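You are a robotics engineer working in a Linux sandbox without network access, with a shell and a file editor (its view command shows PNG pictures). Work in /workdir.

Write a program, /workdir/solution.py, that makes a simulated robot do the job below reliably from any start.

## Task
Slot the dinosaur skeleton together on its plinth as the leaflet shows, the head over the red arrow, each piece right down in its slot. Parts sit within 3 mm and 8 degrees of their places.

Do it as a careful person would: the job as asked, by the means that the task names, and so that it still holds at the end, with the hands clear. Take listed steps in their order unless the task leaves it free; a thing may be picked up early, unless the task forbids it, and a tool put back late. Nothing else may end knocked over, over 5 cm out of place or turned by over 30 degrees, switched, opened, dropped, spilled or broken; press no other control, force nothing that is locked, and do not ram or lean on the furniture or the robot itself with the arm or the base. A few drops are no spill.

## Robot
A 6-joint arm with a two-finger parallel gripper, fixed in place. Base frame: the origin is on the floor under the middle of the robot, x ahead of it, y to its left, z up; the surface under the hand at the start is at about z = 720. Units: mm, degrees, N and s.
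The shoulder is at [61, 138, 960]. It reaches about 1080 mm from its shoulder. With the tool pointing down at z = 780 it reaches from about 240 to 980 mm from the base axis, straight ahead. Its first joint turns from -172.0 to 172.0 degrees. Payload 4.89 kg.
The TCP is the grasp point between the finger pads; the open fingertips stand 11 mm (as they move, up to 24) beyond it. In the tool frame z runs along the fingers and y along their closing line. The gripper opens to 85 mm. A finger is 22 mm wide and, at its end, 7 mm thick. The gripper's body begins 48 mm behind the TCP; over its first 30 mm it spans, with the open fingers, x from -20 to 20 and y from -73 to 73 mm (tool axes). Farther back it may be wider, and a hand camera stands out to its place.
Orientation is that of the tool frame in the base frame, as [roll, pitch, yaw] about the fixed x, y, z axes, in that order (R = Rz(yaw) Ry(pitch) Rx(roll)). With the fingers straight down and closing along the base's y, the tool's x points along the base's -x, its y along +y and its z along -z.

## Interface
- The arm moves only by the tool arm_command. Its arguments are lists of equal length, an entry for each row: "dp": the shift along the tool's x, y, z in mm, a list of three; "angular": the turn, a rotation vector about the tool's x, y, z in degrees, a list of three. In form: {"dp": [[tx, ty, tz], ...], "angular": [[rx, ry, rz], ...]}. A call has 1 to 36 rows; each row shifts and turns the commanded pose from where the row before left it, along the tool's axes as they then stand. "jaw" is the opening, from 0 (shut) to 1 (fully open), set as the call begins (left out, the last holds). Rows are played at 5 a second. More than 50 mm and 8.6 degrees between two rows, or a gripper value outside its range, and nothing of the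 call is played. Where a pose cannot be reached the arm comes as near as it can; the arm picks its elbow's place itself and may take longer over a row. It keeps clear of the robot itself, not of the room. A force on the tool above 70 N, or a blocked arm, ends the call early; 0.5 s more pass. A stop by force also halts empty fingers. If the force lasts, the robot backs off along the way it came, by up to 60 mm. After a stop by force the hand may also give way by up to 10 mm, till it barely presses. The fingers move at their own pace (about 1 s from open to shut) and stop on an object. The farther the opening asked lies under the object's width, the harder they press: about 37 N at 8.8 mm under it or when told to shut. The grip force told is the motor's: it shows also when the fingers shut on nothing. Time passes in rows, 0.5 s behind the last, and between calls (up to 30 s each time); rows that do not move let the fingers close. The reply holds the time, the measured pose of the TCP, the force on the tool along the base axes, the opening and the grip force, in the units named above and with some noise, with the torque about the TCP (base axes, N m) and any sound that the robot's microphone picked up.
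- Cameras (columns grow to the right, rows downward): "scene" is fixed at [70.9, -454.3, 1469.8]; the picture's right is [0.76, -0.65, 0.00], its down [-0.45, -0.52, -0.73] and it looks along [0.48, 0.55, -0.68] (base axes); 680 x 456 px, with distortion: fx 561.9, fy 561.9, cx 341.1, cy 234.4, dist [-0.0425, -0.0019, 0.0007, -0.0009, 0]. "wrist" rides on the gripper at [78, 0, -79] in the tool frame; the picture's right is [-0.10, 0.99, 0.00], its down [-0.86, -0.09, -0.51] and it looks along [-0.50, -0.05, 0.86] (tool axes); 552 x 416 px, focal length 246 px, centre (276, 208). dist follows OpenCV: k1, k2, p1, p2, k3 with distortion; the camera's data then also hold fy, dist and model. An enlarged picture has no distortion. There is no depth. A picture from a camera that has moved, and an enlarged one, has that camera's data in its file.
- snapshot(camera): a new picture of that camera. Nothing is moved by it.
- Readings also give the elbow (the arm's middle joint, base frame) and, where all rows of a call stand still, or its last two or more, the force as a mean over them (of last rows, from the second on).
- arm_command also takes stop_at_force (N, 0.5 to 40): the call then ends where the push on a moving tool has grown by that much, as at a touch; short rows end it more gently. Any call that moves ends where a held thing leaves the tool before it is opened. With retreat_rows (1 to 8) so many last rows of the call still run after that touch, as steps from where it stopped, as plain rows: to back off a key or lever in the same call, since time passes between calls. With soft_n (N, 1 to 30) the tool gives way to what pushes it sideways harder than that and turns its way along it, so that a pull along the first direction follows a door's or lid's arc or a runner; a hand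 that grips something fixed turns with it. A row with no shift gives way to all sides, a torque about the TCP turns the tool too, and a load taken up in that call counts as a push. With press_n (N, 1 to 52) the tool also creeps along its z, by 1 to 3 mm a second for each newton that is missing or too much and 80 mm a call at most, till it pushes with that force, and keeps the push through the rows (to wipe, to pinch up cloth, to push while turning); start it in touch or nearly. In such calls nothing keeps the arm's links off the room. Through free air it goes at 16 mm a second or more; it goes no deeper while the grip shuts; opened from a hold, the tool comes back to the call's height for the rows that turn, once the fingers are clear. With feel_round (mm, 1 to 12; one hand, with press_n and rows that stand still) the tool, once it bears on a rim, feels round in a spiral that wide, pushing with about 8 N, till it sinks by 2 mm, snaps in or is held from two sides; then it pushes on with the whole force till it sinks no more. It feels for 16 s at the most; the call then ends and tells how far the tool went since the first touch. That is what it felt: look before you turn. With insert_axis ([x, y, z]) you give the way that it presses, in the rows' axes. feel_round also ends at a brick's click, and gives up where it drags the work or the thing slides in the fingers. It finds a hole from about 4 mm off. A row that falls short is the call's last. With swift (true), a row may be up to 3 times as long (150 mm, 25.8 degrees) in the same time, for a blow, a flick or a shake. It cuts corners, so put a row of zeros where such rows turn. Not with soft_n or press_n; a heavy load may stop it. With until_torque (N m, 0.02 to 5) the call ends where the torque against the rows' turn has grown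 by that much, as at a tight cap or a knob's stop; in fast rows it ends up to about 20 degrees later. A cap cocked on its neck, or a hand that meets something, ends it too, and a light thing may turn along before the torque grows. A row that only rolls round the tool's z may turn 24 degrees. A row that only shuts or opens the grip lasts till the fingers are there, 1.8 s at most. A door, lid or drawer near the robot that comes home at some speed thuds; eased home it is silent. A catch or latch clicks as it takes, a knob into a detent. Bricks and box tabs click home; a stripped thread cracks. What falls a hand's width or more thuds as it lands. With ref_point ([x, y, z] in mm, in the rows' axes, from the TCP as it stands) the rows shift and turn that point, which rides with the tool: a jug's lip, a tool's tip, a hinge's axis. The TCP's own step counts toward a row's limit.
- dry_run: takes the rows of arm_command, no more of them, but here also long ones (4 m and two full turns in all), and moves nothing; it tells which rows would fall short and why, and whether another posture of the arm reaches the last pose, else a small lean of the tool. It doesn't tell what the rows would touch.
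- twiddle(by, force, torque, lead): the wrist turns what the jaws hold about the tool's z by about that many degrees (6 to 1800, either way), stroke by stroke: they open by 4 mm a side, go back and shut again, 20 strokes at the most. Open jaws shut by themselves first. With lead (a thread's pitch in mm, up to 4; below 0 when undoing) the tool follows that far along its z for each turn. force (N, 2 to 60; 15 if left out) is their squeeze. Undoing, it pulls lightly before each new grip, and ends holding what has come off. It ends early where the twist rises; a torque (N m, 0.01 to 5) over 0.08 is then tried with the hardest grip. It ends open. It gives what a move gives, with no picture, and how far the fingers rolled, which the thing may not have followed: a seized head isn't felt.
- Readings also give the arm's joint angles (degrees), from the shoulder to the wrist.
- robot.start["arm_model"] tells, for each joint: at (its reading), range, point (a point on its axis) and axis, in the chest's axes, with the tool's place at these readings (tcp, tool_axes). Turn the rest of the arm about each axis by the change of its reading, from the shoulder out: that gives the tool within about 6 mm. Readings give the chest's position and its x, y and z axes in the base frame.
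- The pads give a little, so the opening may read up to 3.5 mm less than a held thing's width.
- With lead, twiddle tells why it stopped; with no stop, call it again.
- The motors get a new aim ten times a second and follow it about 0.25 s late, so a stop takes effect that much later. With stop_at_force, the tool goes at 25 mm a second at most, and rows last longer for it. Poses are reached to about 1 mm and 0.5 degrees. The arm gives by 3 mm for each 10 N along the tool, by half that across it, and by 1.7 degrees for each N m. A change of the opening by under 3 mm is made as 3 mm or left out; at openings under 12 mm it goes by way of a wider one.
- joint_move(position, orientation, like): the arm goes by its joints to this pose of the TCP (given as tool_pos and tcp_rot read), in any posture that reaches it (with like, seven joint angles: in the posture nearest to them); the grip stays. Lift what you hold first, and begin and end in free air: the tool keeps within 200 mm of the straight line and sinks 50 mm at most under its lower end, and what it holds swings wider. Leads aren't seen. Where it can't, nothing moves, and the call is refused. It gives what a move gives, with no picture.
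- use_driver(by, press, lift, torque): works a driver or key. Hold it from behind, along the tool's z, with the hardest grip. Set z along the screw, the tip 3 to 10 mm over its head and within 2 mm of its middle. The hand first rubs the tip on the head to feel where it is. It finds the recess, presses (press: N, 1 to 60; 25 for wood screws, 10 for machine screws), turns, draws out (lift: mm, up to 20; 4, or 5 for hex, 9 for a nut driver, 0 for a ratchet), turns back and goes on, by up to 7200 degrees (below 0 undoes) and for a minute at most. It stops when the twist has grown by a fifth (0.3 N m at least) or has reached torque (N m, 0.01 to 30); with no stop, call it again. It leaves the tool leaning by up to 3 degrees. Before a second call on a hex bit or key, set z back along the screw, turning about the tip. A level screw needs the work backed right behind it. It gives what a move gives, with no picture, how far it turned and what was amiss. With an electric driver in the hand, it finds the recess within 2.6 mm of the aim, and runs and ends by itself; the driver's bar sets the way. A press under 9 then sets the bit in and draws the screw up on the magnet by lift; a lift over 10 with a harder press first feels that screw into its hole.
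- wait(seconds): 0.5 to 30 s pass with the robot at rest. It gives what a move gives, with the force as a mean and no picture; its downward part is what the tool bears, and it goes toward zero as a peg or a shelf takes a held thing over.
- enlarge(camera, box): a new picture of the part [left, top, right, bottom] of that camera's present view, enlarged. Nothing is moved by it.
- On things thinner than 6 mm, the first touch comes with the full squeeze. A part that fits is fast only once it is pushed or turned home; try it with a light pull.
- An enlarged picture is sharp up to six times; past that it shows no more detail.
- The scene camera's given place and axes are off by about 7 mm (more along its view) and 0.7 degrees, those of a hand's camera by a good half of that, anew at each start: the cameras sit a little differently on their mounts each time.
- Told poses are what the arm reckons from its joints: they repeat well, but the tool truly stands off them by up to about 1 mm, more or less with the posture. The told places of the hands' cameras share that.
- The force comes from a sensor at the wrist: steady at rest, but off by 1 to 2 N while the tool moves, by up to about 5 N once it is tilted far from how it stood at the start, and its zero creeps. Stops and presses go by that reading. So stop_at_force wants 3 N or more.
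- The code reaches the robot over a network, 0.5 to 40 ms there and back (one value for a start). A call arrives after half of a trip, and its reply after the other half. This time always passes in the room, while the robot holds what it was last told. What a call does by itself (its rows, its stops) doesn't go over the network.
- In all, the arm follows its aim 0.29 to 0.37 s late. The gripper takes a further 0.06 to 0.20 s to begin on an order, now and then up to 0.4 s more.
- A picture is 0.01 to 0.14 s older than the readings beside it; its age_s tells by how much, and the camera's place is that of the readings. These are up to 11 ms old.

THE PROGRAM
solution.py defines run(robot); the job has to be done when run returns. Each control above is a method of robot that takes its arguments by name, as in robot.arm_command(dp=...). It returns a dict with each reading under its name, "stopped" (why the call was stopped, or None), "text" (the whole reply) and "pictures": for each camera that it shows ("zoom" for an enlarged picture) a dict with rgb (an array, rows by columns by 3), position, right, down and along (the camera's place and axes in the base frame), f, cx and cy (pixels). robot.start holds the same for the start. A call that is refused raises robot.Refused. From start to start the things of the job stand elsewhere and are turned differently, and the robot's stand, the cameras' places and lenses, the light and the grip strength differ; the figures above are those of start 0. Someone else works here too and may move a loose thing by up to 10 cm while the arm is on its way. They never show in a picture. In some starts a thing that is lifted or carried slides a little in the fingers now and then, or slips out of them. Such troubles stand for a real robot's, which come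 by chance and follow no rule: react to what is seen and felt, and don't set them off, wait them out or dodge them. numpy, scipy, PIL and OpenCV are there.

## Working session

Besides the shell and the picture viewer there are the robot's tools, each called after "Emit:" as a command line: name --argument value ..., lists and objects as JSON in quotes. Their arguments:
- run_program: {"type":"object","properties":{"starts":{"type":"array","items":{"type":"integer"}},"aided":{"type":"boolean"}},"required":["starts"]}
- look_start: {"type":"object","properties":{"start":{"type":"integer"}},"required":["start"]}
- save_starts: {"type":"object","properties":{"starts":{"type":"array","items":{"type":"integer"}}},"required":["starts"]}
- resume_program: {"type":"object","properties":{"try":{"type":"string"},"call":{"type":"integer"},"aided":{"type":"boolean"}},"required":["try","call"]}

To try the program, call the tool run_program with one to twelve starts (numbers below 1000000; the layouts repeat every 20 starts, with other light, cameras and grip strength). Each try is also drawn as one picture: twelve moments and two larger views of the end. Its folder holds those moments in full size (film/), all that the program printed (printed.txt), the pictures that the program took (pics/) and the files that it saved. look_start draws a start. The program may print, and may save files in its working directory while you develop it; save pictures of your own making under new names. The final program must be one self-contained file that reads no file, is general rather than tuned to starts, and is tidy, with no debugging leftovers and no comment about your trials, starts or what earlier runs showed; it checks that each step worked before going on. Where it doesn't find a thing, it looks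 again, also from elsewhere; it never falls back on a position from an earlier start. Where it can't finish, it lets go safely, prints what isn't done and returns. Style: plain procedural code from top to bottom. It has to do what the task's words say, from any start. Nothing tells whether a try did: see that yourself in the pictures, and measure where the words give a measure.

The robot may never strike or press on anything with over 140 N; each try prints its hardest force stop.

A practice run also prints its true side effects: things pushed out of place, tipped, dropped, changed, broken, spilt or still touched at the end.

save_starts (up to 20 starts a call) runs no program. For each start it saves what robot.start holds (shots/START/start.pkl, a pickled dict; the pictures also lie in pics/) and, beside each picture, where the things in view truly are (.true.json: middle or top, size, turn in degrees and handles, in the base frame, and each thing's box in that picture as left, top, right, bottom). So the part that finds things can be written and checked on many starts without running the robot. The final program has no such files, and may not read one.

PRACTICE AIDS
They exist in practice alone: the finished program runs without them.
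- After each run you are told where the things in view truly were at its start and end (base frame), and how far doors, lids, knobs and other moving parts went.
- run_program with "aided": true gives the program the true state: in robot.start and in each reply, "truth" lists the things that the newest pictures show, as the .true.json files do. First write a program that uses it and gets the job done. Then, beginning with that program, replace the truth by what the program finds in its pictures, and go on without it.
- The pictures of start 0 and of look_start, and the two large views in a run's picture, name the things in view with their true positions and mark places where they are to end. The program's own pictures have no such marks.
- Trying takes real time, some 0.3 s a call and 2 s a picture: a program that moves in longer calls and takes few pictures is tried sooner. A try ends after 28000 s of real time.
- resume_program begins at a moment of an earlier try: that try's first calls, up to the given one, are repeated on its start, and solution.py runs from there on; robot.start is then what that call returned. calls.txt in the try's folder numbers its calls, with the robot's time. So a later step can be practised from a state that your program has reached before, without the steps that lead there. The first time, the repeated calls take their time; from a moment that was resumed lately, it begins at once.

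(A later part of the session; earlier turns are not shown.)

Emit:
run_program --starts '[254,233,231,235,236,237]'

```text
start 254: the program ran to its end; ended at 1052 s after 660 calls; force stops 0; side effects: none; picture: runs/068_start254/film.png
truly, at the start (base frame, mm): hind leg piece middle [560.0, 198.0, 778.0], turned 83.0 degrees; foreleg piece middle [505.0, -253.0, 778.0], turned 83.0 degrees; backbone middle [695.0, -20.0, 754.0], turned 90.0 degrees; small rib middle [564.0, 230.0, 759.0], turned 83.0 degrees; medium rib middle [498.0, -317.0, 764.0], turned 83.0 degrees; large rib middle [552.0, 135.0, 770.0], turned 83.0 degrees; large rib middle [490.0, -381.0, 770.0], turned 83.0 degrees; medium rib middle [571.0, 294.0, 764.0], turned 83.0 degrees; small rib middle [509.0, -221.0, 759.0], turned 83.0 degrees; tail bone middle [556.0, 167.0, 745.0], turned 83.0 degrees; tail bone middle [564.0, 263.0, 745.0], turned 83.0 degrees; tail bone middle [494.0, -349.0, 745.0], turned 83.0 degrees; neck frill middle [628.0, -340.0, 760.0], turned 82.0 degrees; horn piece middle [500.0, -285.0, 752.0], turned 83.0 degrees
truly, at the end (base frame, mm): hind leg piece middle [588.0, 29.0, 780.0], turned 83.0 degrees; foreleg piece middle [570.0, -121.0, 780.0], turned 83.0 degrees; backbone middle [579.0, -42.0, 822.0], turned -97.0 degrees; small rib middle [573.0, -98.0, 831.0], turned 84.0 degrees; medium rib middle [582.0, -15.0, 830.0], turned 83.0 degrees; large rib middle [580.0, -35.0, 827.0], turned 82.0 degrees; large rib middle [577.0, -57.0, 826.0], turned 84.0 degrees; medium rib middle [575.0, -77.0, 829.0], turned 84.0 degrees; small rib middle [585.0, 5.0, 832.0], turned 83.0 degrees; tail bone middle [590.0, 55.0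, 832.0], turned 84.0 degrees; tail bone middle [596.0, 104.0, 817.0], turned 83.0 degrees; tail bone middle [593.0, 80.0, 826.0], turned 83.0 degrees; neck frill middle [567.0, -153.0, 847.0], turned 83.0 degrees; horn piece middle [564.0, -179.0, 840.0], turned 83.0 degrees; dinosaur plinth middle [579.0, -46.0, 732.0], turned -97.0 degrees; black work board middle [573.0, -48.0, 727.0], turned -97.0 degrees

start 233: the program ran to its end; ended at 1082 s after 669 calls; force stops 0; side effects: none; picture: runs/068_start233/film.png
truly, at the start (base frame, mm): hind leg piece middle [567.0, 379.0, 791.0], turned 96.0 degrees; foreleg piece middle [619.0, -90.0, 791.0], turned 96.0 degrees; backbone middle [755.0, 190.0, 770.0], turned 96.0 degrees; small rib middle [563.0, 412.0, 772.0], turned 96.0 degrees; medium rib middle [626.0, -157.0, 777.0], turned 96.0 degrees; large rib middle [574.0, 313.0, 783.0], turned 96.0 degrees; large rib middle [612.0, -243.0, 780.0], turned 85.0 degrees; medium rib middle [556.0, 479.0, 777.0], turned 96.0 degrees; small rib middle [615.0, -57.0, 772.0], turned 96.0 degrees; tail bone middle [571.0, 346.0, 757.0], turned 96.0 degrees; tail bone middle [560.0, 446.0, 757.0], turned 96.0 degrees; tail bone middle [630.0, -190.0, 757.0], turned 96.0 degrees; neck frill middle [763.0, -150.0, 773.0], turned -84.0 degrees; horn piece middle [621.0, -124.0, 764.0], turned 96.0 degrees; dinosaur plinth middle [643.0, 133.0, 744.0], turned -84.0 degrees; black work board middle [638.0, 133.0, 738.0], turned -84.0 degrees
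truly, at the end (base frame, mm): hind leg piece middle [636.0, 212.0, 794.0], turned 96.0 degrees; foreleg piece middle [653.0, 56.0, 794.0], turned 96.0 degrees; backbone middle [644.0, 139.0, 838.0], turned -84.0 degrees; small rib middle [639.0, 188.0, 848.0], turned 96.0 degrees; medium rib middle [648.0, 102.0, 845.0], turned 97.0 degrees; large rib middle [646.0, 123.0, 842.0], turned 97.0 degrees; large rib middle [644.0, 145.0, 842.0], turned 96.0 degrees; medium rib middle [641.0, 166.0, 846.0], turned 96.0 degrees; small rib middle [651.0, 81.0, 846.0], turned 96.0 degrees; tail bone middle [633.0, 239.0, 847.0], turned 96.0 degrees; tail bone middle [630.0, 265.0, 840.0], turned 96.0 degrees; tail bone middle [628.0, 290.0, 832.0], turned 96.0 degrees; neck frill middle [657.0, 23.0, 864.0], turned -84.0 degrees; horn piece middle [660.0, -4.0, 857.0], turned 96.0 degrees; dinosaur plinth middle [645.0, 134.0, 744.0], turned -84.0 degrees; black work board middle [639.0, 133.0, 738.0], turned -84.0 degrees

start 231: the program ran to its end; ended at 1214 s after 755 calls; force stops 0; side effects: none; picture: runs/068_start231/film.png
truly, at the start (base frame, mm): hind leg piece middle [551.0, 291.0, 791.0], turned 90.0 degrees; foreleg piece middle [554.0, -165.0, 791.0], turned 90.0 degrees; backbone middle [715.0, 80.0, 768.0], turned 82.0 degrees; small rib middle [551.0, 323.0, 772.0], turned 90.0 degrees; medium rib middle [555.0, -229.0, 778.0], turned 90.0 degrees; large rib middle [551.0, 227.0, 783.0], turned 90.0 degrees; large rib middle [555.0, -293.0, 783.0], turned 90.0 degrees; medium rib middle [550.0, 387.0, 778.0], turned 90.0 degrees; small rib middle [554.0, -133.0, 772.0], turned 90.0 degrees; tail bone middle [551.0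, 259.0, 758.0], turned 90.0 degrees; tail bone middle [550.0, 355.0, 758.0], turned 90.0 degrees; tail bone middle [555.0, -261.0, 758.0], turned -90.0 degrees; neck frill middle [687.0, -236.0, 773.0], turned 90.0 degrees; horn piece middle [553.0, -197.0, 765.0], turned 90.0 degrees; dinosaur plinth middle [600.0, 47.0, 745.0], turned -90.0 degrees; black work board middle [595.0, 47.0, 740.0], turned -90.0 degrees
truly, at the end (base frame, mm): hind leg piece middle [600.0, 122.0, 794.0], turned 90.0 degrees; foreleg piece middle [601.0, -29.0, 794.0], turned 91.0 degrees; backbone middle [600.0, 51.0, 836.0], turned -89.0 degrees; small rib middle [601.0, -6.0, 844.0], turned 91.0 degrees; medium rib middle [601.0, 15.0, 842.0], turned 91.0 degrees; large rib middle [600.0, 57.0, 840.0], turned 90.0 degrees; large rib middle [601.0, 35.0, 839.0], turned 91.0 degrees; medium rib middle [600.0, 78.0, 843.0], turned 90.0 degrees; small rib middle [600.0, 98.0, 845.0], turned 91.0 degrees; tail bone middle [599.0, 173.0, 837.0], turned 91.0 degrees; tail bone middle [599.0, 148.0, 845.0], turned 91.0 degrees; tail bone middle [599.0, 197.0, 830.0], turned -89.0 degrees; neck frill middle [602.0, -62.0, 860.0], turned 91.0 degrees; horn piece middle [602.0, -88.0, 853.0], turned 91.0 degrees; dinosaur plinth middle [601.0, 47.0, 745.0], turned -89.0 degrees; black work board middle [595.0, 47.0, 740.0], turned -90.0 degrees

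start 235: the program ran to its end; ended at 1146 s after 709 calls; force stops 0; side effects: none; picture: runs/068_start235/film.png
truly, at the start (base frame, mm): hind leg piece middle [600.0, 205.0, 788.0], turned 86.0 degrees; foreleg piece middle [564.0, -275.0, 788.0], turned 86.0 degrees; backbone middle [742.0, -24.0, 764.0], turned 97.0 degrees; small rib middle [602.0, 239.0, 768.0], turned 86.0 degrees; medium rib middle [559.0, -342.0, 774.0], turned 86.0 degrees; large rib middle [595.0, 137.0, 780.0], turned 86.0 degrees; large rib middle [554.0, -410.0, 780.0], turned 86.0 degrees; medium rib middle [607.0, 306.0, 774.0], turned -94.0 degrees; small rib middle [566.0, -241.0, 768.0], turned 86.0 degrees; tail bone middle [597.0, 171.0, 754.0], turned 86.0 degrees; tail bone middle [605.0, 272.0, 754.0], turned 86.0 degrees; tail bone middle [556.0, -376.0, 754.0], turned 86.0 degrees; neck frill middle [697.0, -360.0, 769.0], turned 86.0 degrees; horn piece middle [560.0, -308.0, 761.0], turned 86.0 degrees; dinosaur plinth middle [630.0, -55.0, 741.0], turned -94.0 degrees; black work board middle [625.0, -55.0, 735.0], turned -94.0 degrees
truly, at the end (base frame, mm): hind leg piece middle [637.0, 24.0, 791.0], turned 86.0 degrees; foreleg piece middle [625.0, -135.0, 791.0], turned 86.0 degrees; backbone middle [632.0, -51.0, 836.0], turned -94.0 degrees; small rib middle [627.0, -110.0, 844.0], turned 86.0 degrees; medium rib middle [629.0, -89.0, 843.0], turned 86.0 degrees; large rib middle [632.0, -44.0, 840.0], turned 86.0 degrees; large rib middle [630.0, -66.0, 840.0], turned 86.0 degrees; medium rib middle [634.0, -22.0, 844.0], turned -95.0 degrees; small rib middle [635.0, -1.0, 846.0], turned 86.0 degrees; tail bone middle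 [643.0, 104.0, 830.0], turned 86.0 degrees; tail bone middle [641.0, 78.0, 838.0], turned 86.0 degrees; tail bone middle [639.0, 52.0, 845.0], turned 85.0 degrees; neck frill middle [623.0, -169.0, 862.0], turned 86.0 degrees; horn piece middle [621.0, -197.0, 854.0], turned 86.0 degrees; dinosaur plinth middle [631.0, -55.0, 741.0], turned -94.0 degrees; black work board middle [625.0, -55.0, 735.0], turned -94.0 degrees

start 236: the program ran to its end; ended at 1079 s after 688 calls; force stops 0; side effects: none; picture: runs/068_start236/film.png
truly, at the start (base frame, mm): hind leg piece middle [812.0, 42.0, 782.0], turned -47.0 degrees; foreleg piece middle [720.0, 139.0, 782.0], turned 133.0 degrees; backbone middle [661.0, 446.0, 761.0], turned 133.0 degrees; small rib middle [373.0, 508.0, 763.0], turned 133.0 degrees; medium rib middle [766.0, 91.0, 769.0], turned 133.0 degrees; large rib middle [442.0, 435.0, 774.0], turned 133.0 degrees; large rib middle [396.0, 484.0, 774.0], turned -47.0 degrees; medium rib middle [328.0, 556.0, 769.0], turned 133.0 degrees; small rib middle [697.0, 164.0, 763.0], turned 133.0 degrees; tail bone middle [419.0, 459.0, 748.0], turned 133.0 degrees; tail bone middle [350.0, 532.0, 748.0], turned 133.0 degrees; tail bone middle [789.0, 67.0, 748.0], turned 133.0 degrees; neck frill middle [871.0, 179.0, 764.0], turned 133.0 degrees; horn piece middle [742.0, 114.0, 755.0], turned 133.0 degrees; dinosaur plinth middle [605.0, 333.0, 735.0], turned -47.0 degrees; black work board middle [602.0, 330.0, 729.0], turned -47.0 degrees
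truly, at the end (base frame, mm): hind leg piece middle [551.0, 391.0, 785.0], turned -47.0 degrees; foreleg piece middle [659.0, 277.0, 785.0], turned 133.0 degrees; backbone middle [602.0, 337.0, 829.0], turned -46.0 degrees; small rib middle [568.0, 373.0, 839.0], turned 134.0 degrees; medium rib middle [628.0, 310.0, 836.0], turned 133.0 degrees; large rib middle [598.0, 342.0, 833.0], turned 133.0 degrees; large rib middle [614.0, 325.0, 833.0], turned -46.0 degrees; medium rib middle [583.0, 358.0, 837.0], turned 134.0 degrees; small rib middle [643.0, 295.0, 838.0], turned 134.0 degrees; tail bone middle [515.0, 429.0, 832.0], turned 134.0 degrees; tail bone middle [532.0, 410.0, 839.0], turned 134.0 degrees; tail bone middle [497.0, 447.0, 824.0], turned 134.0 degrees; neck frill middle [683.0, 253.0, 854.0], turned 134.0 degrees; horn piece middle [702.0, 233.0, 848.0], turned 134.0 degrees; dinosaur plinth middle [605.0, 334.0, 735.0], turned -47.0 degrees; black work board middle [602.0, 330.0, 729.0], turned -47.0 degrees

start 237: the program ran to its end; ended at 1364 s after 835 calls; force stops 0; side effects: none; picture: runs/068_start237/film.png
truly, at the start (base frame, mm): hind leg piece middle [544.0, -403.0, 781.0], turned 92.0 degrees; foreleg piece middle [540.0, -268.0, 781.0], turned 92.0 degrees; backbone middle [695.0, 8.0, 757.0], turned 82.0 degrees; small rib middle [526.0, 243.0, 761.0], turned 92.0 degrees; medium rib middle [542.0, -336.0, 767.0], turned 92.0 degrees; large rib middle [528.0, 142.0, 773.0], turned 92.0 degrees; large rib middle [527.0, 209.0, 773.0], turned 92.0 degrees; medium rib middle [528.0, 330.0, 764.0], turned 89.0 degrees; small rib middle [539.0, -235.0, 761.0], turned 92.0 degrees; tail bone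 middle [528.0, 175.0, 747.0], turned 92.0 degrees; tail bone middle [525.0, 276.0, 747.0], turned -86.0 degrees; tail bone middle [543.0, -369.0, 747.0], turned 92.0 degrees; neck frill middle [680.0, -340.0, 762.0], turned 92.0 degrees; horn piece middle [539.0, -302.0, 754.0], turned 92.0 degrees
truly, at the end (base frame, mm): hind leg piece middle [581.0, 32.0, 784.0], turned 92.0 degrees; foreleg piece middle [586.0, -127.0, 784.0], turned 92.0 degrees; backbone middle [583.0, -43.0, 828.0], turned -88.0 degrees; small rib middle [582.0, 6.0, 838.0], turned 92.0 degrees; medium rib middle [585.0, -81.0, 835.0], turned 92.0 degrees; large rib middle [583.0, -36.0, 832.0], turned 92.0 degrees; large rib middle [584.0, -60.0, 832.0], turned 92.0 degrees; medium rib middle [582.0, -15.0, 836.0], turned 92.0 degrees; small rib middle [586.0, -102.0, 837.0], turned 92.0 degrees; tail bone middle [579.0, 59.0, 838.0], turned 92.0 degrees; tail bone middle [579.0, 84.0, 830.0], turned -87.0 degrees; tail bone middle [577.0, 111.0, 823.0], turned 93.0 degrees; neck frill middle [588.0, -161.0, 854.0], turned 92.0 degrees; horn piece middle [589.0, -188.0, 847.0], turned 92.0 degrees; dinosaur plinth middle [583.0, -47.0, 734.0], turned -88.0 degrees; black work board middle [578.0, -45.0, 728.0], turned -88.0 degrees
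```

```bash
cd /workdir && cat > tmp/end068.txt <<'EOF'
254: 588 29 780 83; 570 -121 780 83; 579 -42 822 -97; 573 -98 831 84; 582 -15 830 83; 580 -35 827 82; 577 -57 826 84; 575 -77 829 84; 585 5 832 83; 590 55 832 84; 596 104 817 83; 593 80 826 83; 567 -153 847 83; 564 -179 840 83; 579 -46 732 -97
233: 636 212 794 96; 653 56 794 96; 644 139 838 -84; 639 188 848 96; 648 102 845 97; 646 123 842 97; 644 145 842 96; 641 166 846 96; 651 81 846 96; 633 239 847 96; 630 265 840 96; 628 290 832 96; 657 23 864 -84; 660 -4 857 96; 645 134 744 -84
231: 600 122 794 90; 601 -29 794 91; 600 51 836 -89; 601 -6 844 91; 601 15 842 91; 600 57 840 90; 601 35 839 91; 600 78 843 90; 600 98 845 91; 599 173 837 91; 599 148 845 91; 599 197 830 -89; 602 -62 860 91; 602 -88 853 91; 601 47 745 -89
235: 637 24 791 86; 625 -135 791 86; 632 -51 836 -94; 627 -110 844 86; 629 -89 843 86; 632 -44 840 86; 630 -66 840 86; 634 -22 844 -95; 635 -1 846 86; 643 104 830 86; 641 78 838 86; 639 52 845 85; 623 -169 862 86; 621 -197 854 86; 631 -55 741 -94
236: 551 391 785 -47; 659 277 785 133; 602 337 829 -46; 568 373 839 134; 628 310 836 133; 598 342 833 133; 614 325 833 -46; 583 358 837 134; 643 295 838 134; 515 429 832 134; 532 410 839 134; 497 447 824 134; 683 253 854 134; 702 233 848 134; 605 334 735 -47
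237: 581 32 784 92; 586 -127 784 92; 583 -43 828 -88; 582 6 838 92; 585 -81 835 92; 583 -36 832 92; 584 -60 832 92; 582 -15 836 92; 586 -102 837 92; 579 59 838 92; 579 84 830 -87; 577 111 823 93; 588 -161 854 92; 589 -188 847 92; 583 -47 734 -88
EOF
python3 tmp/sc.py tmp/end068.txt | cut -c31-; wc -c runs/068*/printed.txt | tail -1; md5sum solution.py
```

```text
 [ 0.1 -0.3  0.2] 254 scale 0.980 n 14 worst 2.2 mm tail bone [-0.2 -1.5  1.6] worst turn 1
 [-0.2 -0.3  0.1] 233 scale 1.018 n 14 worst 1.3 mm horns [-0.3  0.5  1.1] worst turn 1
 [ 0.8 -0.5  0.1] 231 scale 0.980 n 14 worst 1.7 mm horns [ 1.  -1.4  0.3] worst turn 1
 [ 0.3  0.3 -0.4] 235 scale 1.032 n 14 worst 1.4 mm medium rib [ 1.2  0.4 -0.4] worst turn 1
 [0.6 0.1 0.2] 236 scale 1.020 n 14 worst 2.4 mm tail bone [ 1.  -1.9  1. ] worst turn 1
 [ 0.9  0.5 -0.2] 237 scale 1.024 n 14 worst 2.2 mm large rib [ 2.1  0.5 -0.4] worst turn 1
0 total
9db1089071686079db869350a0950ef8  solution.py
```

Emit:
run_program --starts '[238,239,223,240,244,252]'

```text
start 238: the program ran to its end; ended at 1209 s after 735 calls; force stops 0; side effects: none; picture: runs/069_start238/film.png
truly, at the start (base frame, mm): hind leg piece middle [541.0, 187.0, 780.0], turned 96.0 degrees; foreleg piece middle [591.0, -267.0, 780.0], turned 96.0 degrees; backbone middle [723.0, 4.0, 760.0], turned 96.0 degrees; small rib middle [537.0, 219.0, 761.0], turned 96.0 degrees; medium rib middle [598.0, -331.0, 767.0], turned 96.0 degrees; large rib middle [548.0, 123.0, 772.0], turned 96.0 degrees; large rib middle [608.0, -413.0, 769.0], turned -83.0 degrees; medium rib middle [531.0, 303.0, 764.0], turned 94.0 degrees; small rib middle [588.0, -235.0, 761.0], turned 96.0 degrees; tail bone middle [545.0, 155.0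, 748.0], turned 96.0 degrees; tail bone middle [534.0, 251.0, 748.0], turned 96.0 degrees; tail bone middle [602.0, -363.0, 748.0], turned 96.0 degrees; neck frill middle [731.0, -324.0, 762.0], turned 96.0 degrees; horn piece middle [593.0, -299.0, 754.0], turned 96.0 degrees; dinosaur plinth middle [615.0, -51.0, 735.0], turned -84.0 degrees; black work board middle [610.0, -51.0, 729.0], turned -84.0 degrees
truly, at the end (base frame, mm): hind leg piece middle [607.0, 24.0, 783.0], turned 97.0 degrees; foreleg piece middle [625.0, -127.0, 783.0], turned 96.0 degrees; backbone middle [616.0, -47.0, 825.0], turned -84.0 degrees; small rib middle [622.0, -103.0, 834.0], turned 97.0 degrees; medium rib middle [620.0, -83.0, 832.0], turned 97.0 degrees; large rib middle [615.0, -41.0, 829.0], turned 95.0 degrees; large rib middle [618.0, -63.0, 829.0], turned -83.0 degrees; medium rib middle [613.0, -20.0, 833.0], turned 96.0 degrees; small rib middle [610.0, 0.0, 835.0], turned 97.0 degrees; tail bone middle [599.0, 99.0, 819.0], turned 97.0 degrees; tail bone middle [604.0, 50.0, 834.0], turned 97.0 degrees; tail bone middle [602.0, 74.0, 827.0], turned 97.0 degrees; neck frill middle [628.0, -158.0, 850.0], turned 97.0 degrees; horn piece middle [631.0, -185.0, 843.0], turned 96.0 degrees; dinosaur plinth middle [616.0, -51.0, 735.0], turned -84.0 degrees; black work board middle [610.0, -51.0, 729.0], turned -84.0 degrees

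start 239: the program ran to its end; ended at 2477 s after 1249 calls; force stops 0; side effects: none; picture: runs/069_start239/film.png
truly, at the start (base frame, mm): hind leg piece middle [541.0, 147.0, 781.0], turned 89.0 degrees; foreleg piece middle [532.0, -328.0, 781.0], turned 89.0 degrees; backbone middle [693.0, -88.0, 757.0], turned 78.0 degrees; small rib middle [542.0, 180.0, 761.0], turned 89.0 degrees; medium rib middle [531.0, -395.0, 767.0], turned 89.0 degrees; large rib middle [540.0, 80.0, 773.0], turned 89.0 degrees; large rib middle [518.0, -483.0, 770.0], turned 85.0 degrees; medium rib middle [543.0, 247.0, 767.0], turned 89.0 degrees; small rib middle [533.0, -295.0, 761.0], turned -92.0 degrees; tail bone middle [541.0, 113.0, 747.0], turned 89.0 degrees; tail bone middle [530.0, -429.0, 747.0], turned 89.0 degrees; neck frill middle [668.0, -406.0, 762.0], turned 89.0 degrees; horn piece middle [530.0, -362.0, 754.0], turned 89.0 degrees; dinosaur plinth middle [586.0, -108.0, 734.0], turned -91.0 degrees; black work board middle [581.0, -108.0, 728.0], turned -91.0 degrees; leaflet middle [874.0, -199.0, 848.0], turned -93.0 degrees
truly, at the end (base frame, mm): hind leg piece middle [593.0, 9.0, 784.0], turned 89.0 degrees; foreleg piece middle [591.0, -148.0, 784.0], turned 89.0 degrees; backbone middle [592.0, -65.0, 828.0], turned -91.0 degrees; small rib middle [591.0, -124.0, 836.0], turned 89.0 degrees; medium rib middle [593.0, -37.0, 836.0], turned 90.0 degrees; large rib middle [592.0, -81.0, 832.0], turned 90.0 degrees; large rib middle [592.0, -57.0, 832.0], turned 88.0 degrees; medium rib middle [592.0, -102.0, 835.0], turned 89.0 degrees; small rib middle [593.0, -15.0, 839.0], turned -91.0 degrees; tail bone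 middle [594.0, 63.0, 830.0], turned 89.0 degrees; tail bone middle [594.0, 88.0, 823.0], turned 90.0 degrees; tail bone middle [594.0, 37.0, 837.0], turned 89.0 degrees; neck frill middle [591.0, -182.0, 853.0], turned 89.0 degrees; horn piece middle [590.0, -209.0, 847.0], turned -91.0 degrees; dinosaur plinth middle [592.0, -70.0, 734.0], turned -91.0 degrees; black work board middle [583.0, -109.0, 728.0], turned -91.0 degrees

start 223: the program ran to its end; ended at 1112 s after 687 calls; force stops 0; side effects: none; picture: runs/069_start223/film.png
truly, at the start (base frame, mm): hind leg piece middle [614.0, 68.0, 772.0], turned -92.0 degrees; foreleg piece middle [597.0, -314.0, 772.0], turned 88.0 degrees; backbone middle [765.0, -73.0, 752.0], turned 88.0 degrees; small rib middle [618.0, 162.0, 753.0], turned -93.0 degrees; medium rib middle [594.0, -377.0, 759.0], turned 88.0 degrees; large rib middle [617.0, 131.0, 764.0], turned -92.0 degrees; large rib middle [592.0, -440.0, 764.0], turned 88.0 degrees; medium rib middle [621.0, 225.0, 759.0], turned 88.0 degrees; small rib middle [599.0, -283.0, 753.0], turned 88.0 degrees; tail bone middle [615.0, 99.0, 740.0], turned 88.0 degrees; tail bone middle [619.0, 194.0, 740.0], turned 88.0 degrees; tail bone middle [593.0, -408.0, 740.0], turned 89.0 degrees; neck frill middle [723.0, -390.0, 754.0], turned 88.0 degrees; horn piece middle [595.0, -346.0, 747.0], turned -93.0 degrees; dinosaur plinth middle [652.0, -109.0, 728.0], turned -92.0 degrees; black work board middle [648.0, -109.0, 722.0], turned -92.0 degrees
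truly, at the end (base frame, mm): hind leg piece middle [657.0, -37.0, 775.0], turned -93.0 degrees; foreleg piece middle [651.0, -185.0, 775.0], turned 87.0 degrees; backbone middle [654.0, -106.0, 816.0], turned -92.0 degrees; small rib middle [656.0, -60.0, 825.0], turned -92.0 degrees; medium rib middle [653.0, -142.0, 823.0], turned 88.0 degrees; large rib middle [654.0, -100.0, 820.0], turned -94.0 degrees; large rib middle [654.0, -121.0, 819.0], turned 88.0 degrees; medium rib middle [655.0, -80.0, 823.0], turned 87.0 degrees; small rib middle [652.0, -161.0, 824.0], turned 88.0 degrees; tail bone middle [659.0, 13.0, 818.0], turned 88.0 degrees; tail bone middle [658.0, -11.0, 825.0], turned 88.0 degrees; tail bone middle [659.0, 37.0, 811.0], turned 87.0 degrees; neck frill middle [650.0, -216.0, 840.0], turned 88.0 degrees; horn piece middle [649.0, -242.0, 833.0], turned -93.0 degrees; dinosaur plinth middle [654.0, -111.0, 728.0], turned -92.0 degrees; black work board middle [648.0, -109.0, 722.0], turned -92.0 degrees

start 240: the program ran to its end; ended at 1140 s after 695 calls; force stops 0; side effects: none; picture: runs/069_start240/film.png
truly, at the start (base frame, mm): hind leg piece middle [541.0, -304.0, 786.0], turned 93.0 degrees; foreleg piece middle [534.0, -171.0, 786.0], turned 93.0 degrees; backbone middle [684.0, 86.0, 762.0], turned 102.0 degrees; small rib middle [503.0, 333.0, 766.0], turned 93.0 degrees; medium rib middle [538.0, -238.0, 772.0], turned 93.0 degrees; large rib middle [509.0, 234.0, 778.0], turned 93.0 degrees; large rib middle [505.0, 300.0, 778.0], turned 93.0 degrees; medium rib middle [499.0, 400.0, 772.0], turned 93.0 degrees; small rib middle [532.0, -138.0, 766.0], turned 93.0 degrees; tail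 bone middle [508.0, 267.0, 752.0], turned 93.0 degrees; tail bone middle [502.0, 367.0, 752.0], turned 93.0 degrees; tail bone middle [540.0, -271.0, 752.0], turned 93.0 degrees; neck frill middle [675.0, -237.0, 767.0], turned 93.0 degrees; horn piece middle [534.0, -205.0, 759.0], turned 93.0 degrees; dinosaur plinth middle [569.0, 51.0, 739.0], turned -87.0 degrees; black work board middle [564.0, 50.0, 733.0], turned -87.0 degrees
truly, at the end (base frame, mm): hind leg piece middle [565.0, 129.0, 789.0], turned 93.0 degrees; foreleg piece middle [575.0, -28.0, 789.0], turned 94.0 degrees; backbone middle [570.0, 55.0, 833.0], turned -87.0 degrees; small rib middle [573.0, -3.0, 841.0], turned 94.0 degrees; medium rib middle [572.0, 18.0, 840.0], turned 94.0 degrees; large rib middle [569.0, 62.0, 837.0], turned 92.0 degrees; large rib middle [570.0, 40.0, 836.0], turned 93.0 degrees; medium rib middle [568.0, 83.0, 840.0], turned 92.0 degrees; small rib middle [567.0, 104.0, 842.0], turned 93.0 degrees; tail bone middle [562.0, 182.0, 834.0], turned 93.0 degrees; tail bone middle [563.0, 156.0, 842.0], turned 93.0 degrees; tail bone middle [560.0, 207.0, 826.0], turned 94.0 degrees; neck frill middle [576.0, -61.0, 858.0], turned 93.0 degrees; horn piece middle [578.0, -88.0, 851.0], turned 94.0 degrees; dinosaur plinth middle [570.0, 50.0, 739.0], turned -87.0 degrees; black work board middle [565.0, 50.0, 733.0], turned -87.0 degrees

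start 244: the program ran to its end; ended at 1221 s after 730 calls; force stops 0; side effects: none; picture: runs/069_start244/film.png
truly, at the start (base frame, mm): hind leg piece middle [600.0, 233.0, 780.0], turned 94.0 degrees; foreleg piece middle [632.0, -235.0, 780.0], turned 94.0 degrees; backbone middle [768.0, 39.0, 756.0], turned 104.0 degrees; small rib middle [598.0, 266.0, 760.0], turned 94.0 degrees; medium rib middle [636.0, -301.0, 766.0], turned 94.0 degrees; large rib middle [604.0, 167.0, 772.0], turned 94.0 degrees; large rib middle [616.0, -363.0, 770.0], turned 88.0 degrees; medium rib middle [593.0, 332.0, 766.0], turned 94.0 degrees; small rib middle [630.0, -202.0, 760.0], turned 94.0 degrees; tail bone middle [602.0, 200.0, 746.0], turned 94.0 degrees; tail bone middle [596.0, 299.0, 746.0], turned 94.0 degrees; tail bone middle [639.0, -334.0, 746.0], turned 94.0 degrees; neck frill middle [773.0, -299.0, 761.0], turned 94.0 degrees; horn piece middle [633.0, -268.0, 753.0], turned 94.0 degrees; dinosaur plinth middle [666.0, -14.0, 733.0], turned -86.0 degrees; black work board middle [661.0, -14.0, 727.0], turned -86.0 degrees
truly, at the end (base frame, mm): hind leg piece middle [662.0, 64.0, 783.0], turned 93.0 degrees; foreleg piece middle [672.0, -91.0, 783.0], turned 93.0 degrees; backbone middle [667.0, -9.0, 826.0], turned -86.0 degrees; small rib middle [671.0, -67.0, 835.0], turned 93.0 degrees; medium rib middle [665.0, 19.0, 834.0], turned 92.0 degrees; large rib middle [667.0, -3.0, 830.0], turned 93.0 degrees; large rib middle [668.0, -24.0, 830.0], turned 94.0 degrees; medium rib middle [669.0, -45.0, 833.0], turned 94.0 degrees; small rib middle [664.0, 40.0, 836.0], turned 94.0 degrees; tail bone middle [657.0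, 142.0, 820.0], turned 94.0 degrees; tail bone middle [660.0, 91.0, 835.0], turned 94.0 degrees; tail bone middle [659.0, 117.0, 828.0], turned 94.0 degrees; neck frill middle [674.0, -124.0, 851.0], turned 93.0 degrees; horn piece middle [677.0, -151.0, 844.0], turned 93.0 degrees; dinosaur plinth middle [667.0, -14.0, 733.0], turned -87.0 degrees; black work board middle [661.0, -15.0, 727.0], turned -86.0 degrees

start 252: the program ran to its end; ended at 1130 s after 711 calls; force stops 0; side effects: none; picture: runs/069_start252/film.png
truly, at the start (base frame, mm): hind leg piece middle [571.0, 168.0, 790.0], turned 87.0 degrees; foreleg piece middle [543.0, -298.0, 790.0], turned 87.0 degrees; backbone middle [724.0, -60.0, 766.0], turned 78.0 degrees; small rib middle [573.0, 201.0, 771.0], turned 87.0 degrees; medium rib middle [539.0, -364.0, 776.0], turned 87.0 degrees; large rib middle [567.0, 102.0, 782.0], turned -93.0 degrees; large rib middle [535.0, -429.0, 782.0], turned 87.0 degrees; medium rib middle [577.0, 267.0, 776.0], turned 87.0 degrees; small rib middle [545.0, -265.0, 771.0], turned 87.0 degrees; tail bone middle [569.0, 135.0, 757.0], turned -95.0 degrees; tail bone middle [575.0, 234.0, 757.0], turned 87.0 degrees; tail bone middle [537.0, -397.0, 757.0], turned 87.0 degrees; neck frill middle [674.0, -380.0, 772.0], turned 87.0 degrees; horn piece middle [540.0, -331.0, 763.0], turned 87.0 degrees; dinosaur plinth middle [604.0, -84.0, 744.0], turned -93.0 degrees; black work board middle [600.0, -84.0, 738.0], turned -93.0 degrees
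truly, at the end (base frame, mm): hind leg piece middle [611.0, -5.0, 793.0], turned 86.0 degrees; foreleg piece middle [601.0, -160.0, 793.0], turned 86.0 degrees; backbone middle [606.0, -78.0, 836.0], turned -94.0 degrees; small rib middle [610.0, -29.0, 846.0], turned 86.0 degrees; medium rib middle [604.0, -115.0, 843.0], turned 86.0 degrees; large rib middle [607.0, -71.0, 840.0], turned -95.0 degrees; large rib middle [605.0, -94.0, 840.0], turned 87.0 degrees; medium rib middle [608.0, -50.0, 844.0], turned 85.0 degrees; small rib middle [603.0, -135.0, 845.0], turned 86.0 degrees; tail bone middle [614.0, 22.0, 846.0], turned -94.0 degrees; tail bone middle [615.0, 47.0, 838.0], turned 86.0 degrees; tail bone middle [616.0, 72.0, 830.0], turned 86.0 degrees; neck frill middle [599.0, -192.0, 861.0], turned 86.0 degrees; horn piece middle [597.0, -220.0, 855.0], turned 85.0 degrees; dinosaur plinth middle [606.0, -83.0, 744.0], turned -94.0 degrees; black work board middle [600.0, -84.0, 738.0], turned -93.0 degrees
```

```bash
cd /workdir && cat > tmp/end069.txt <<'EOF'
238: 607 24 783 97; 625 -127 783 96; 616 -47 825 -84; 622 -103 834 97; 620 -83 832 97; 615 -41 829 95; 618 -63 829 -83; 613 -20 833 96; 610 0 835 97; 599 99 819 97; 604 50 834 97; 602 74 827 97; 628 -158 850 97; 631 -185 843 96; 616 -51 735 -84
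239: 593 9 784 89; 591 -148 784 89; 592 -65 828 -91; 591 -124 836 89; 593 -37 836 90; 592 -81 832 90; 592 -57 832 88; 592 -102 835 89; 593 -15 839 -91; 594 63 830 89; 594 88 823 90; 594 37 837 89; 591 -182 853 89; 590 -209 847 -91; 592 -70 734 -91
223: 657 -37 775 -93; 651 -185 775 87; 654 -106 816 -92; 656 -60 825 -92; 653 -142 823 88; 654 -100 820 -94; 654 -121 819 88; 655 -80 823 87; 652 -161 824 88; 659 13 818 88; 658 -11 825 88; 659 37 811 87; 650 -216 840 88; 649 -242 833 -93; 654 -111 728 -92
240: 565 129 789 93; 575 -28 789 94; 570 55 833 -87; 573 -3 841 94; 572 18 840 94; 569 62 837 92; 570 40 836 93; 568 83 840 92; 567 104 842 93; 562 182 834 93; 563 156 842 93; 560 207 826 94; 576 -61 858 93; 578 -88 851 94; 570 50 739 -87
244: 662 64 783 93; 672 -91 783 93; 667 -9 826 -86; 671 -67 835 93; 665 19 834 92; 667 -3 830 93; 668 -24 830 94; 669 -45 833 94; 664 40 836 94; 657 142 820 94; 660 91 835 94; 659 117 828 94; 674 -124 851 93; 677 -151 844 93; 667 -14 733 -87
252: 611 -5 793 86; 601 -160 793 86; 606 -78 836 -94; 610 -29 846 86; 604 -115 843 86; 607 -71 840 -95; 605 -94 840 87; 608 -50 844 85; 603 -135 845 86; 614 22 846 -94; 615 47 838 86; 616 72 830 86; 599 -192 861 86; 597 -220 855 85; 606 -83 744 -94
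EOF
python3 tmp/sc.py tmp/end069.txt | cut -c31-; wc -c runs/069*/printed.txt | tail -1; for d in runs/068* runs/069*; do echo $d snapshots $(grep -c snapshot $d/calls.txt) dry $(grep -c dry_run $d/calls.txt) "| later" $(grep snapshot $d/calls.txt | tail -n +11 | awk 'NR%9==1{print $2}'); done
```

```text
 [ 0.5  0.  -0.2] 238 scale 0.980 n 14 worst 1.8 mm large rib [ 1.7  0.7 -0.1] worst turn 1
 [-0.6  0.1 -0.2] 239 scale 1.022 n 14 worst 2.5 mm large rib [-2.5 -0.2 -0.5] worst turn 1
 [-0.4  0.  -0.2] 223 scale 0.956 n 14 worst 1.2 mm large rib [-1.1 -0.4 -0.1] worst turn 2
 [-0.7 -0.3 -0.3] 240 scale 1.016 n 14 worst 2.0 mm tail bone [-0.6 -1.8 -0.6] worst turn 1
 [-0.6  0.2 -0.2] 244 scale 1.010 n 14 worst 2.9 mm horns [-0.7  2.8  0. ] worst turn 1
 [-0.7  0.1 -0.2] 252 scale 1.002 n 14 worst 1.8 mm large rib [-1.7  0.2 -0.5] worst turn 1
0 total
runs/068_start231 snapshots 10 dry 28 | later
runs/068_start233 snapshots 10 dry 28 | later
runs/068_start235 snapshots 19 dry 30 | later 551.0
runs/068_start236 snapshots 10 dry 28 | later
runs/068_start237 snapshots 10 dry 30 | later
runs/068_start254 snapshots 10 dry 30 | later
runs/069_start223 snapshots 10 dry 28 | later
runs/069_start238 snapshots 10 dry 28 | later
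runs/069_start239 snapshots 37 dry 56 | later 1020.0 1203.4 1742.1
runs/069_start240 snapshots 10 dry 28 | later
runs/069_start244 snapshots 19 dry 32 | later 664.9
runs/069_start252 snapshots 10 dry 28 | later
```

View /workdir/runs/069_start239/film.png

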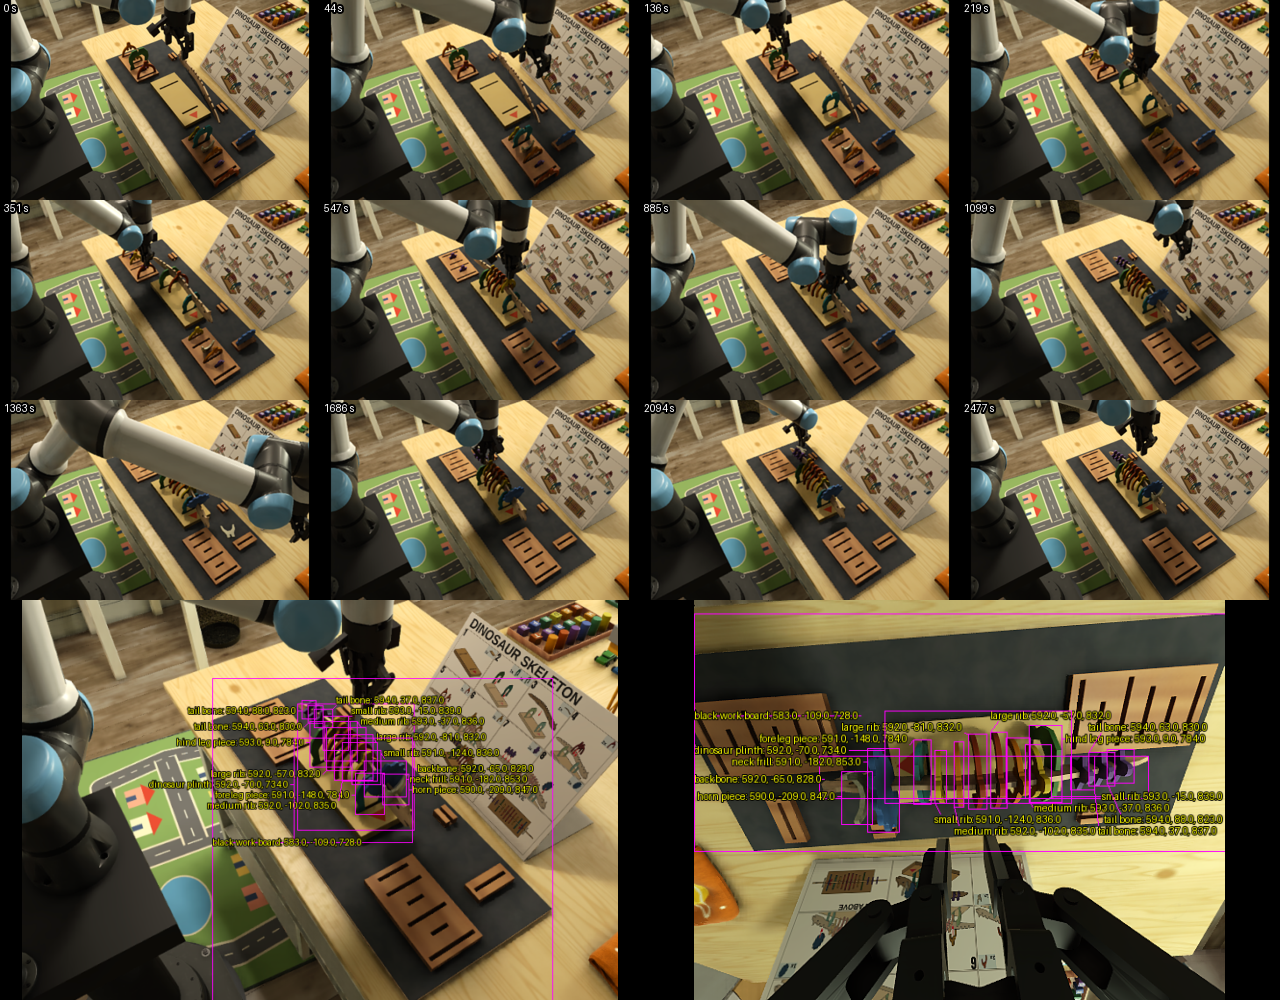

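```bash
cd /workdir && md5sum solution.py tmp/solution_final_068.py && cat tmp/tailview.py && ls -d */068_* */069_* 2>/dev/null; python3 tmp/tailview.py 068_start235 540 700 tmp/chk235.png 10; python3 tmp/tailview.py 069_start244 650 800 tmp/chk244.png 10
```

```text
9db1089071686079db869350a0950ef8  solution.py
9db1089071686079db869350a0950ef8  tmp/solution_final_068.py
import glob,re,sys,json,numpy as np
from PIL import Image,ImageDraw
def sheet(d,t0,t1,out,n=20):
    times={int(l.split()[0]):float(l.split()[1]) for l in open(f'runs/{d}/calls.txt')}
    fs=sorted((int(re.search(r'/(\d+)_\w+\.png',f)[1]),f) for f in glob.glob(f'runs/{d}/pics/*.png'))
    fs=[(k,f) for k,f in fs if t0<=times.get(k,0)<=t1]
    idx=np.unique(np.linspace(0,len(fs)-1,n).astype(int))
    S=Image.new('RGB',(5*300,((len(idx)+4)//5)*240))
    for j,i in enumerate(idx):
        k,f=fs[i]; im=Image.open(f).convert('RGB'); im.thumbnail((300,240))
        ImageDraw.Draw(im).text((2,2),f'{k} {times.get(k,0):.0f}s',fill=(255,255,0)); S.paste(im,(j%5*300,j//5*240))
    S.save(out)
sheet(sys.argv[1],float(sys.argv[2]),float(sys.argv[3]),sys.argv[4],int(sys.argv[5]))
runs/068_start231
runs/068_start233
runs/068_start235
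runs/068_start236
runs/068_start237
runs/068_start254
runs/069_start223
runs/069_start238
runs/069_start239
runs/069_start240
runs/069_start244
runs/069_start252
```

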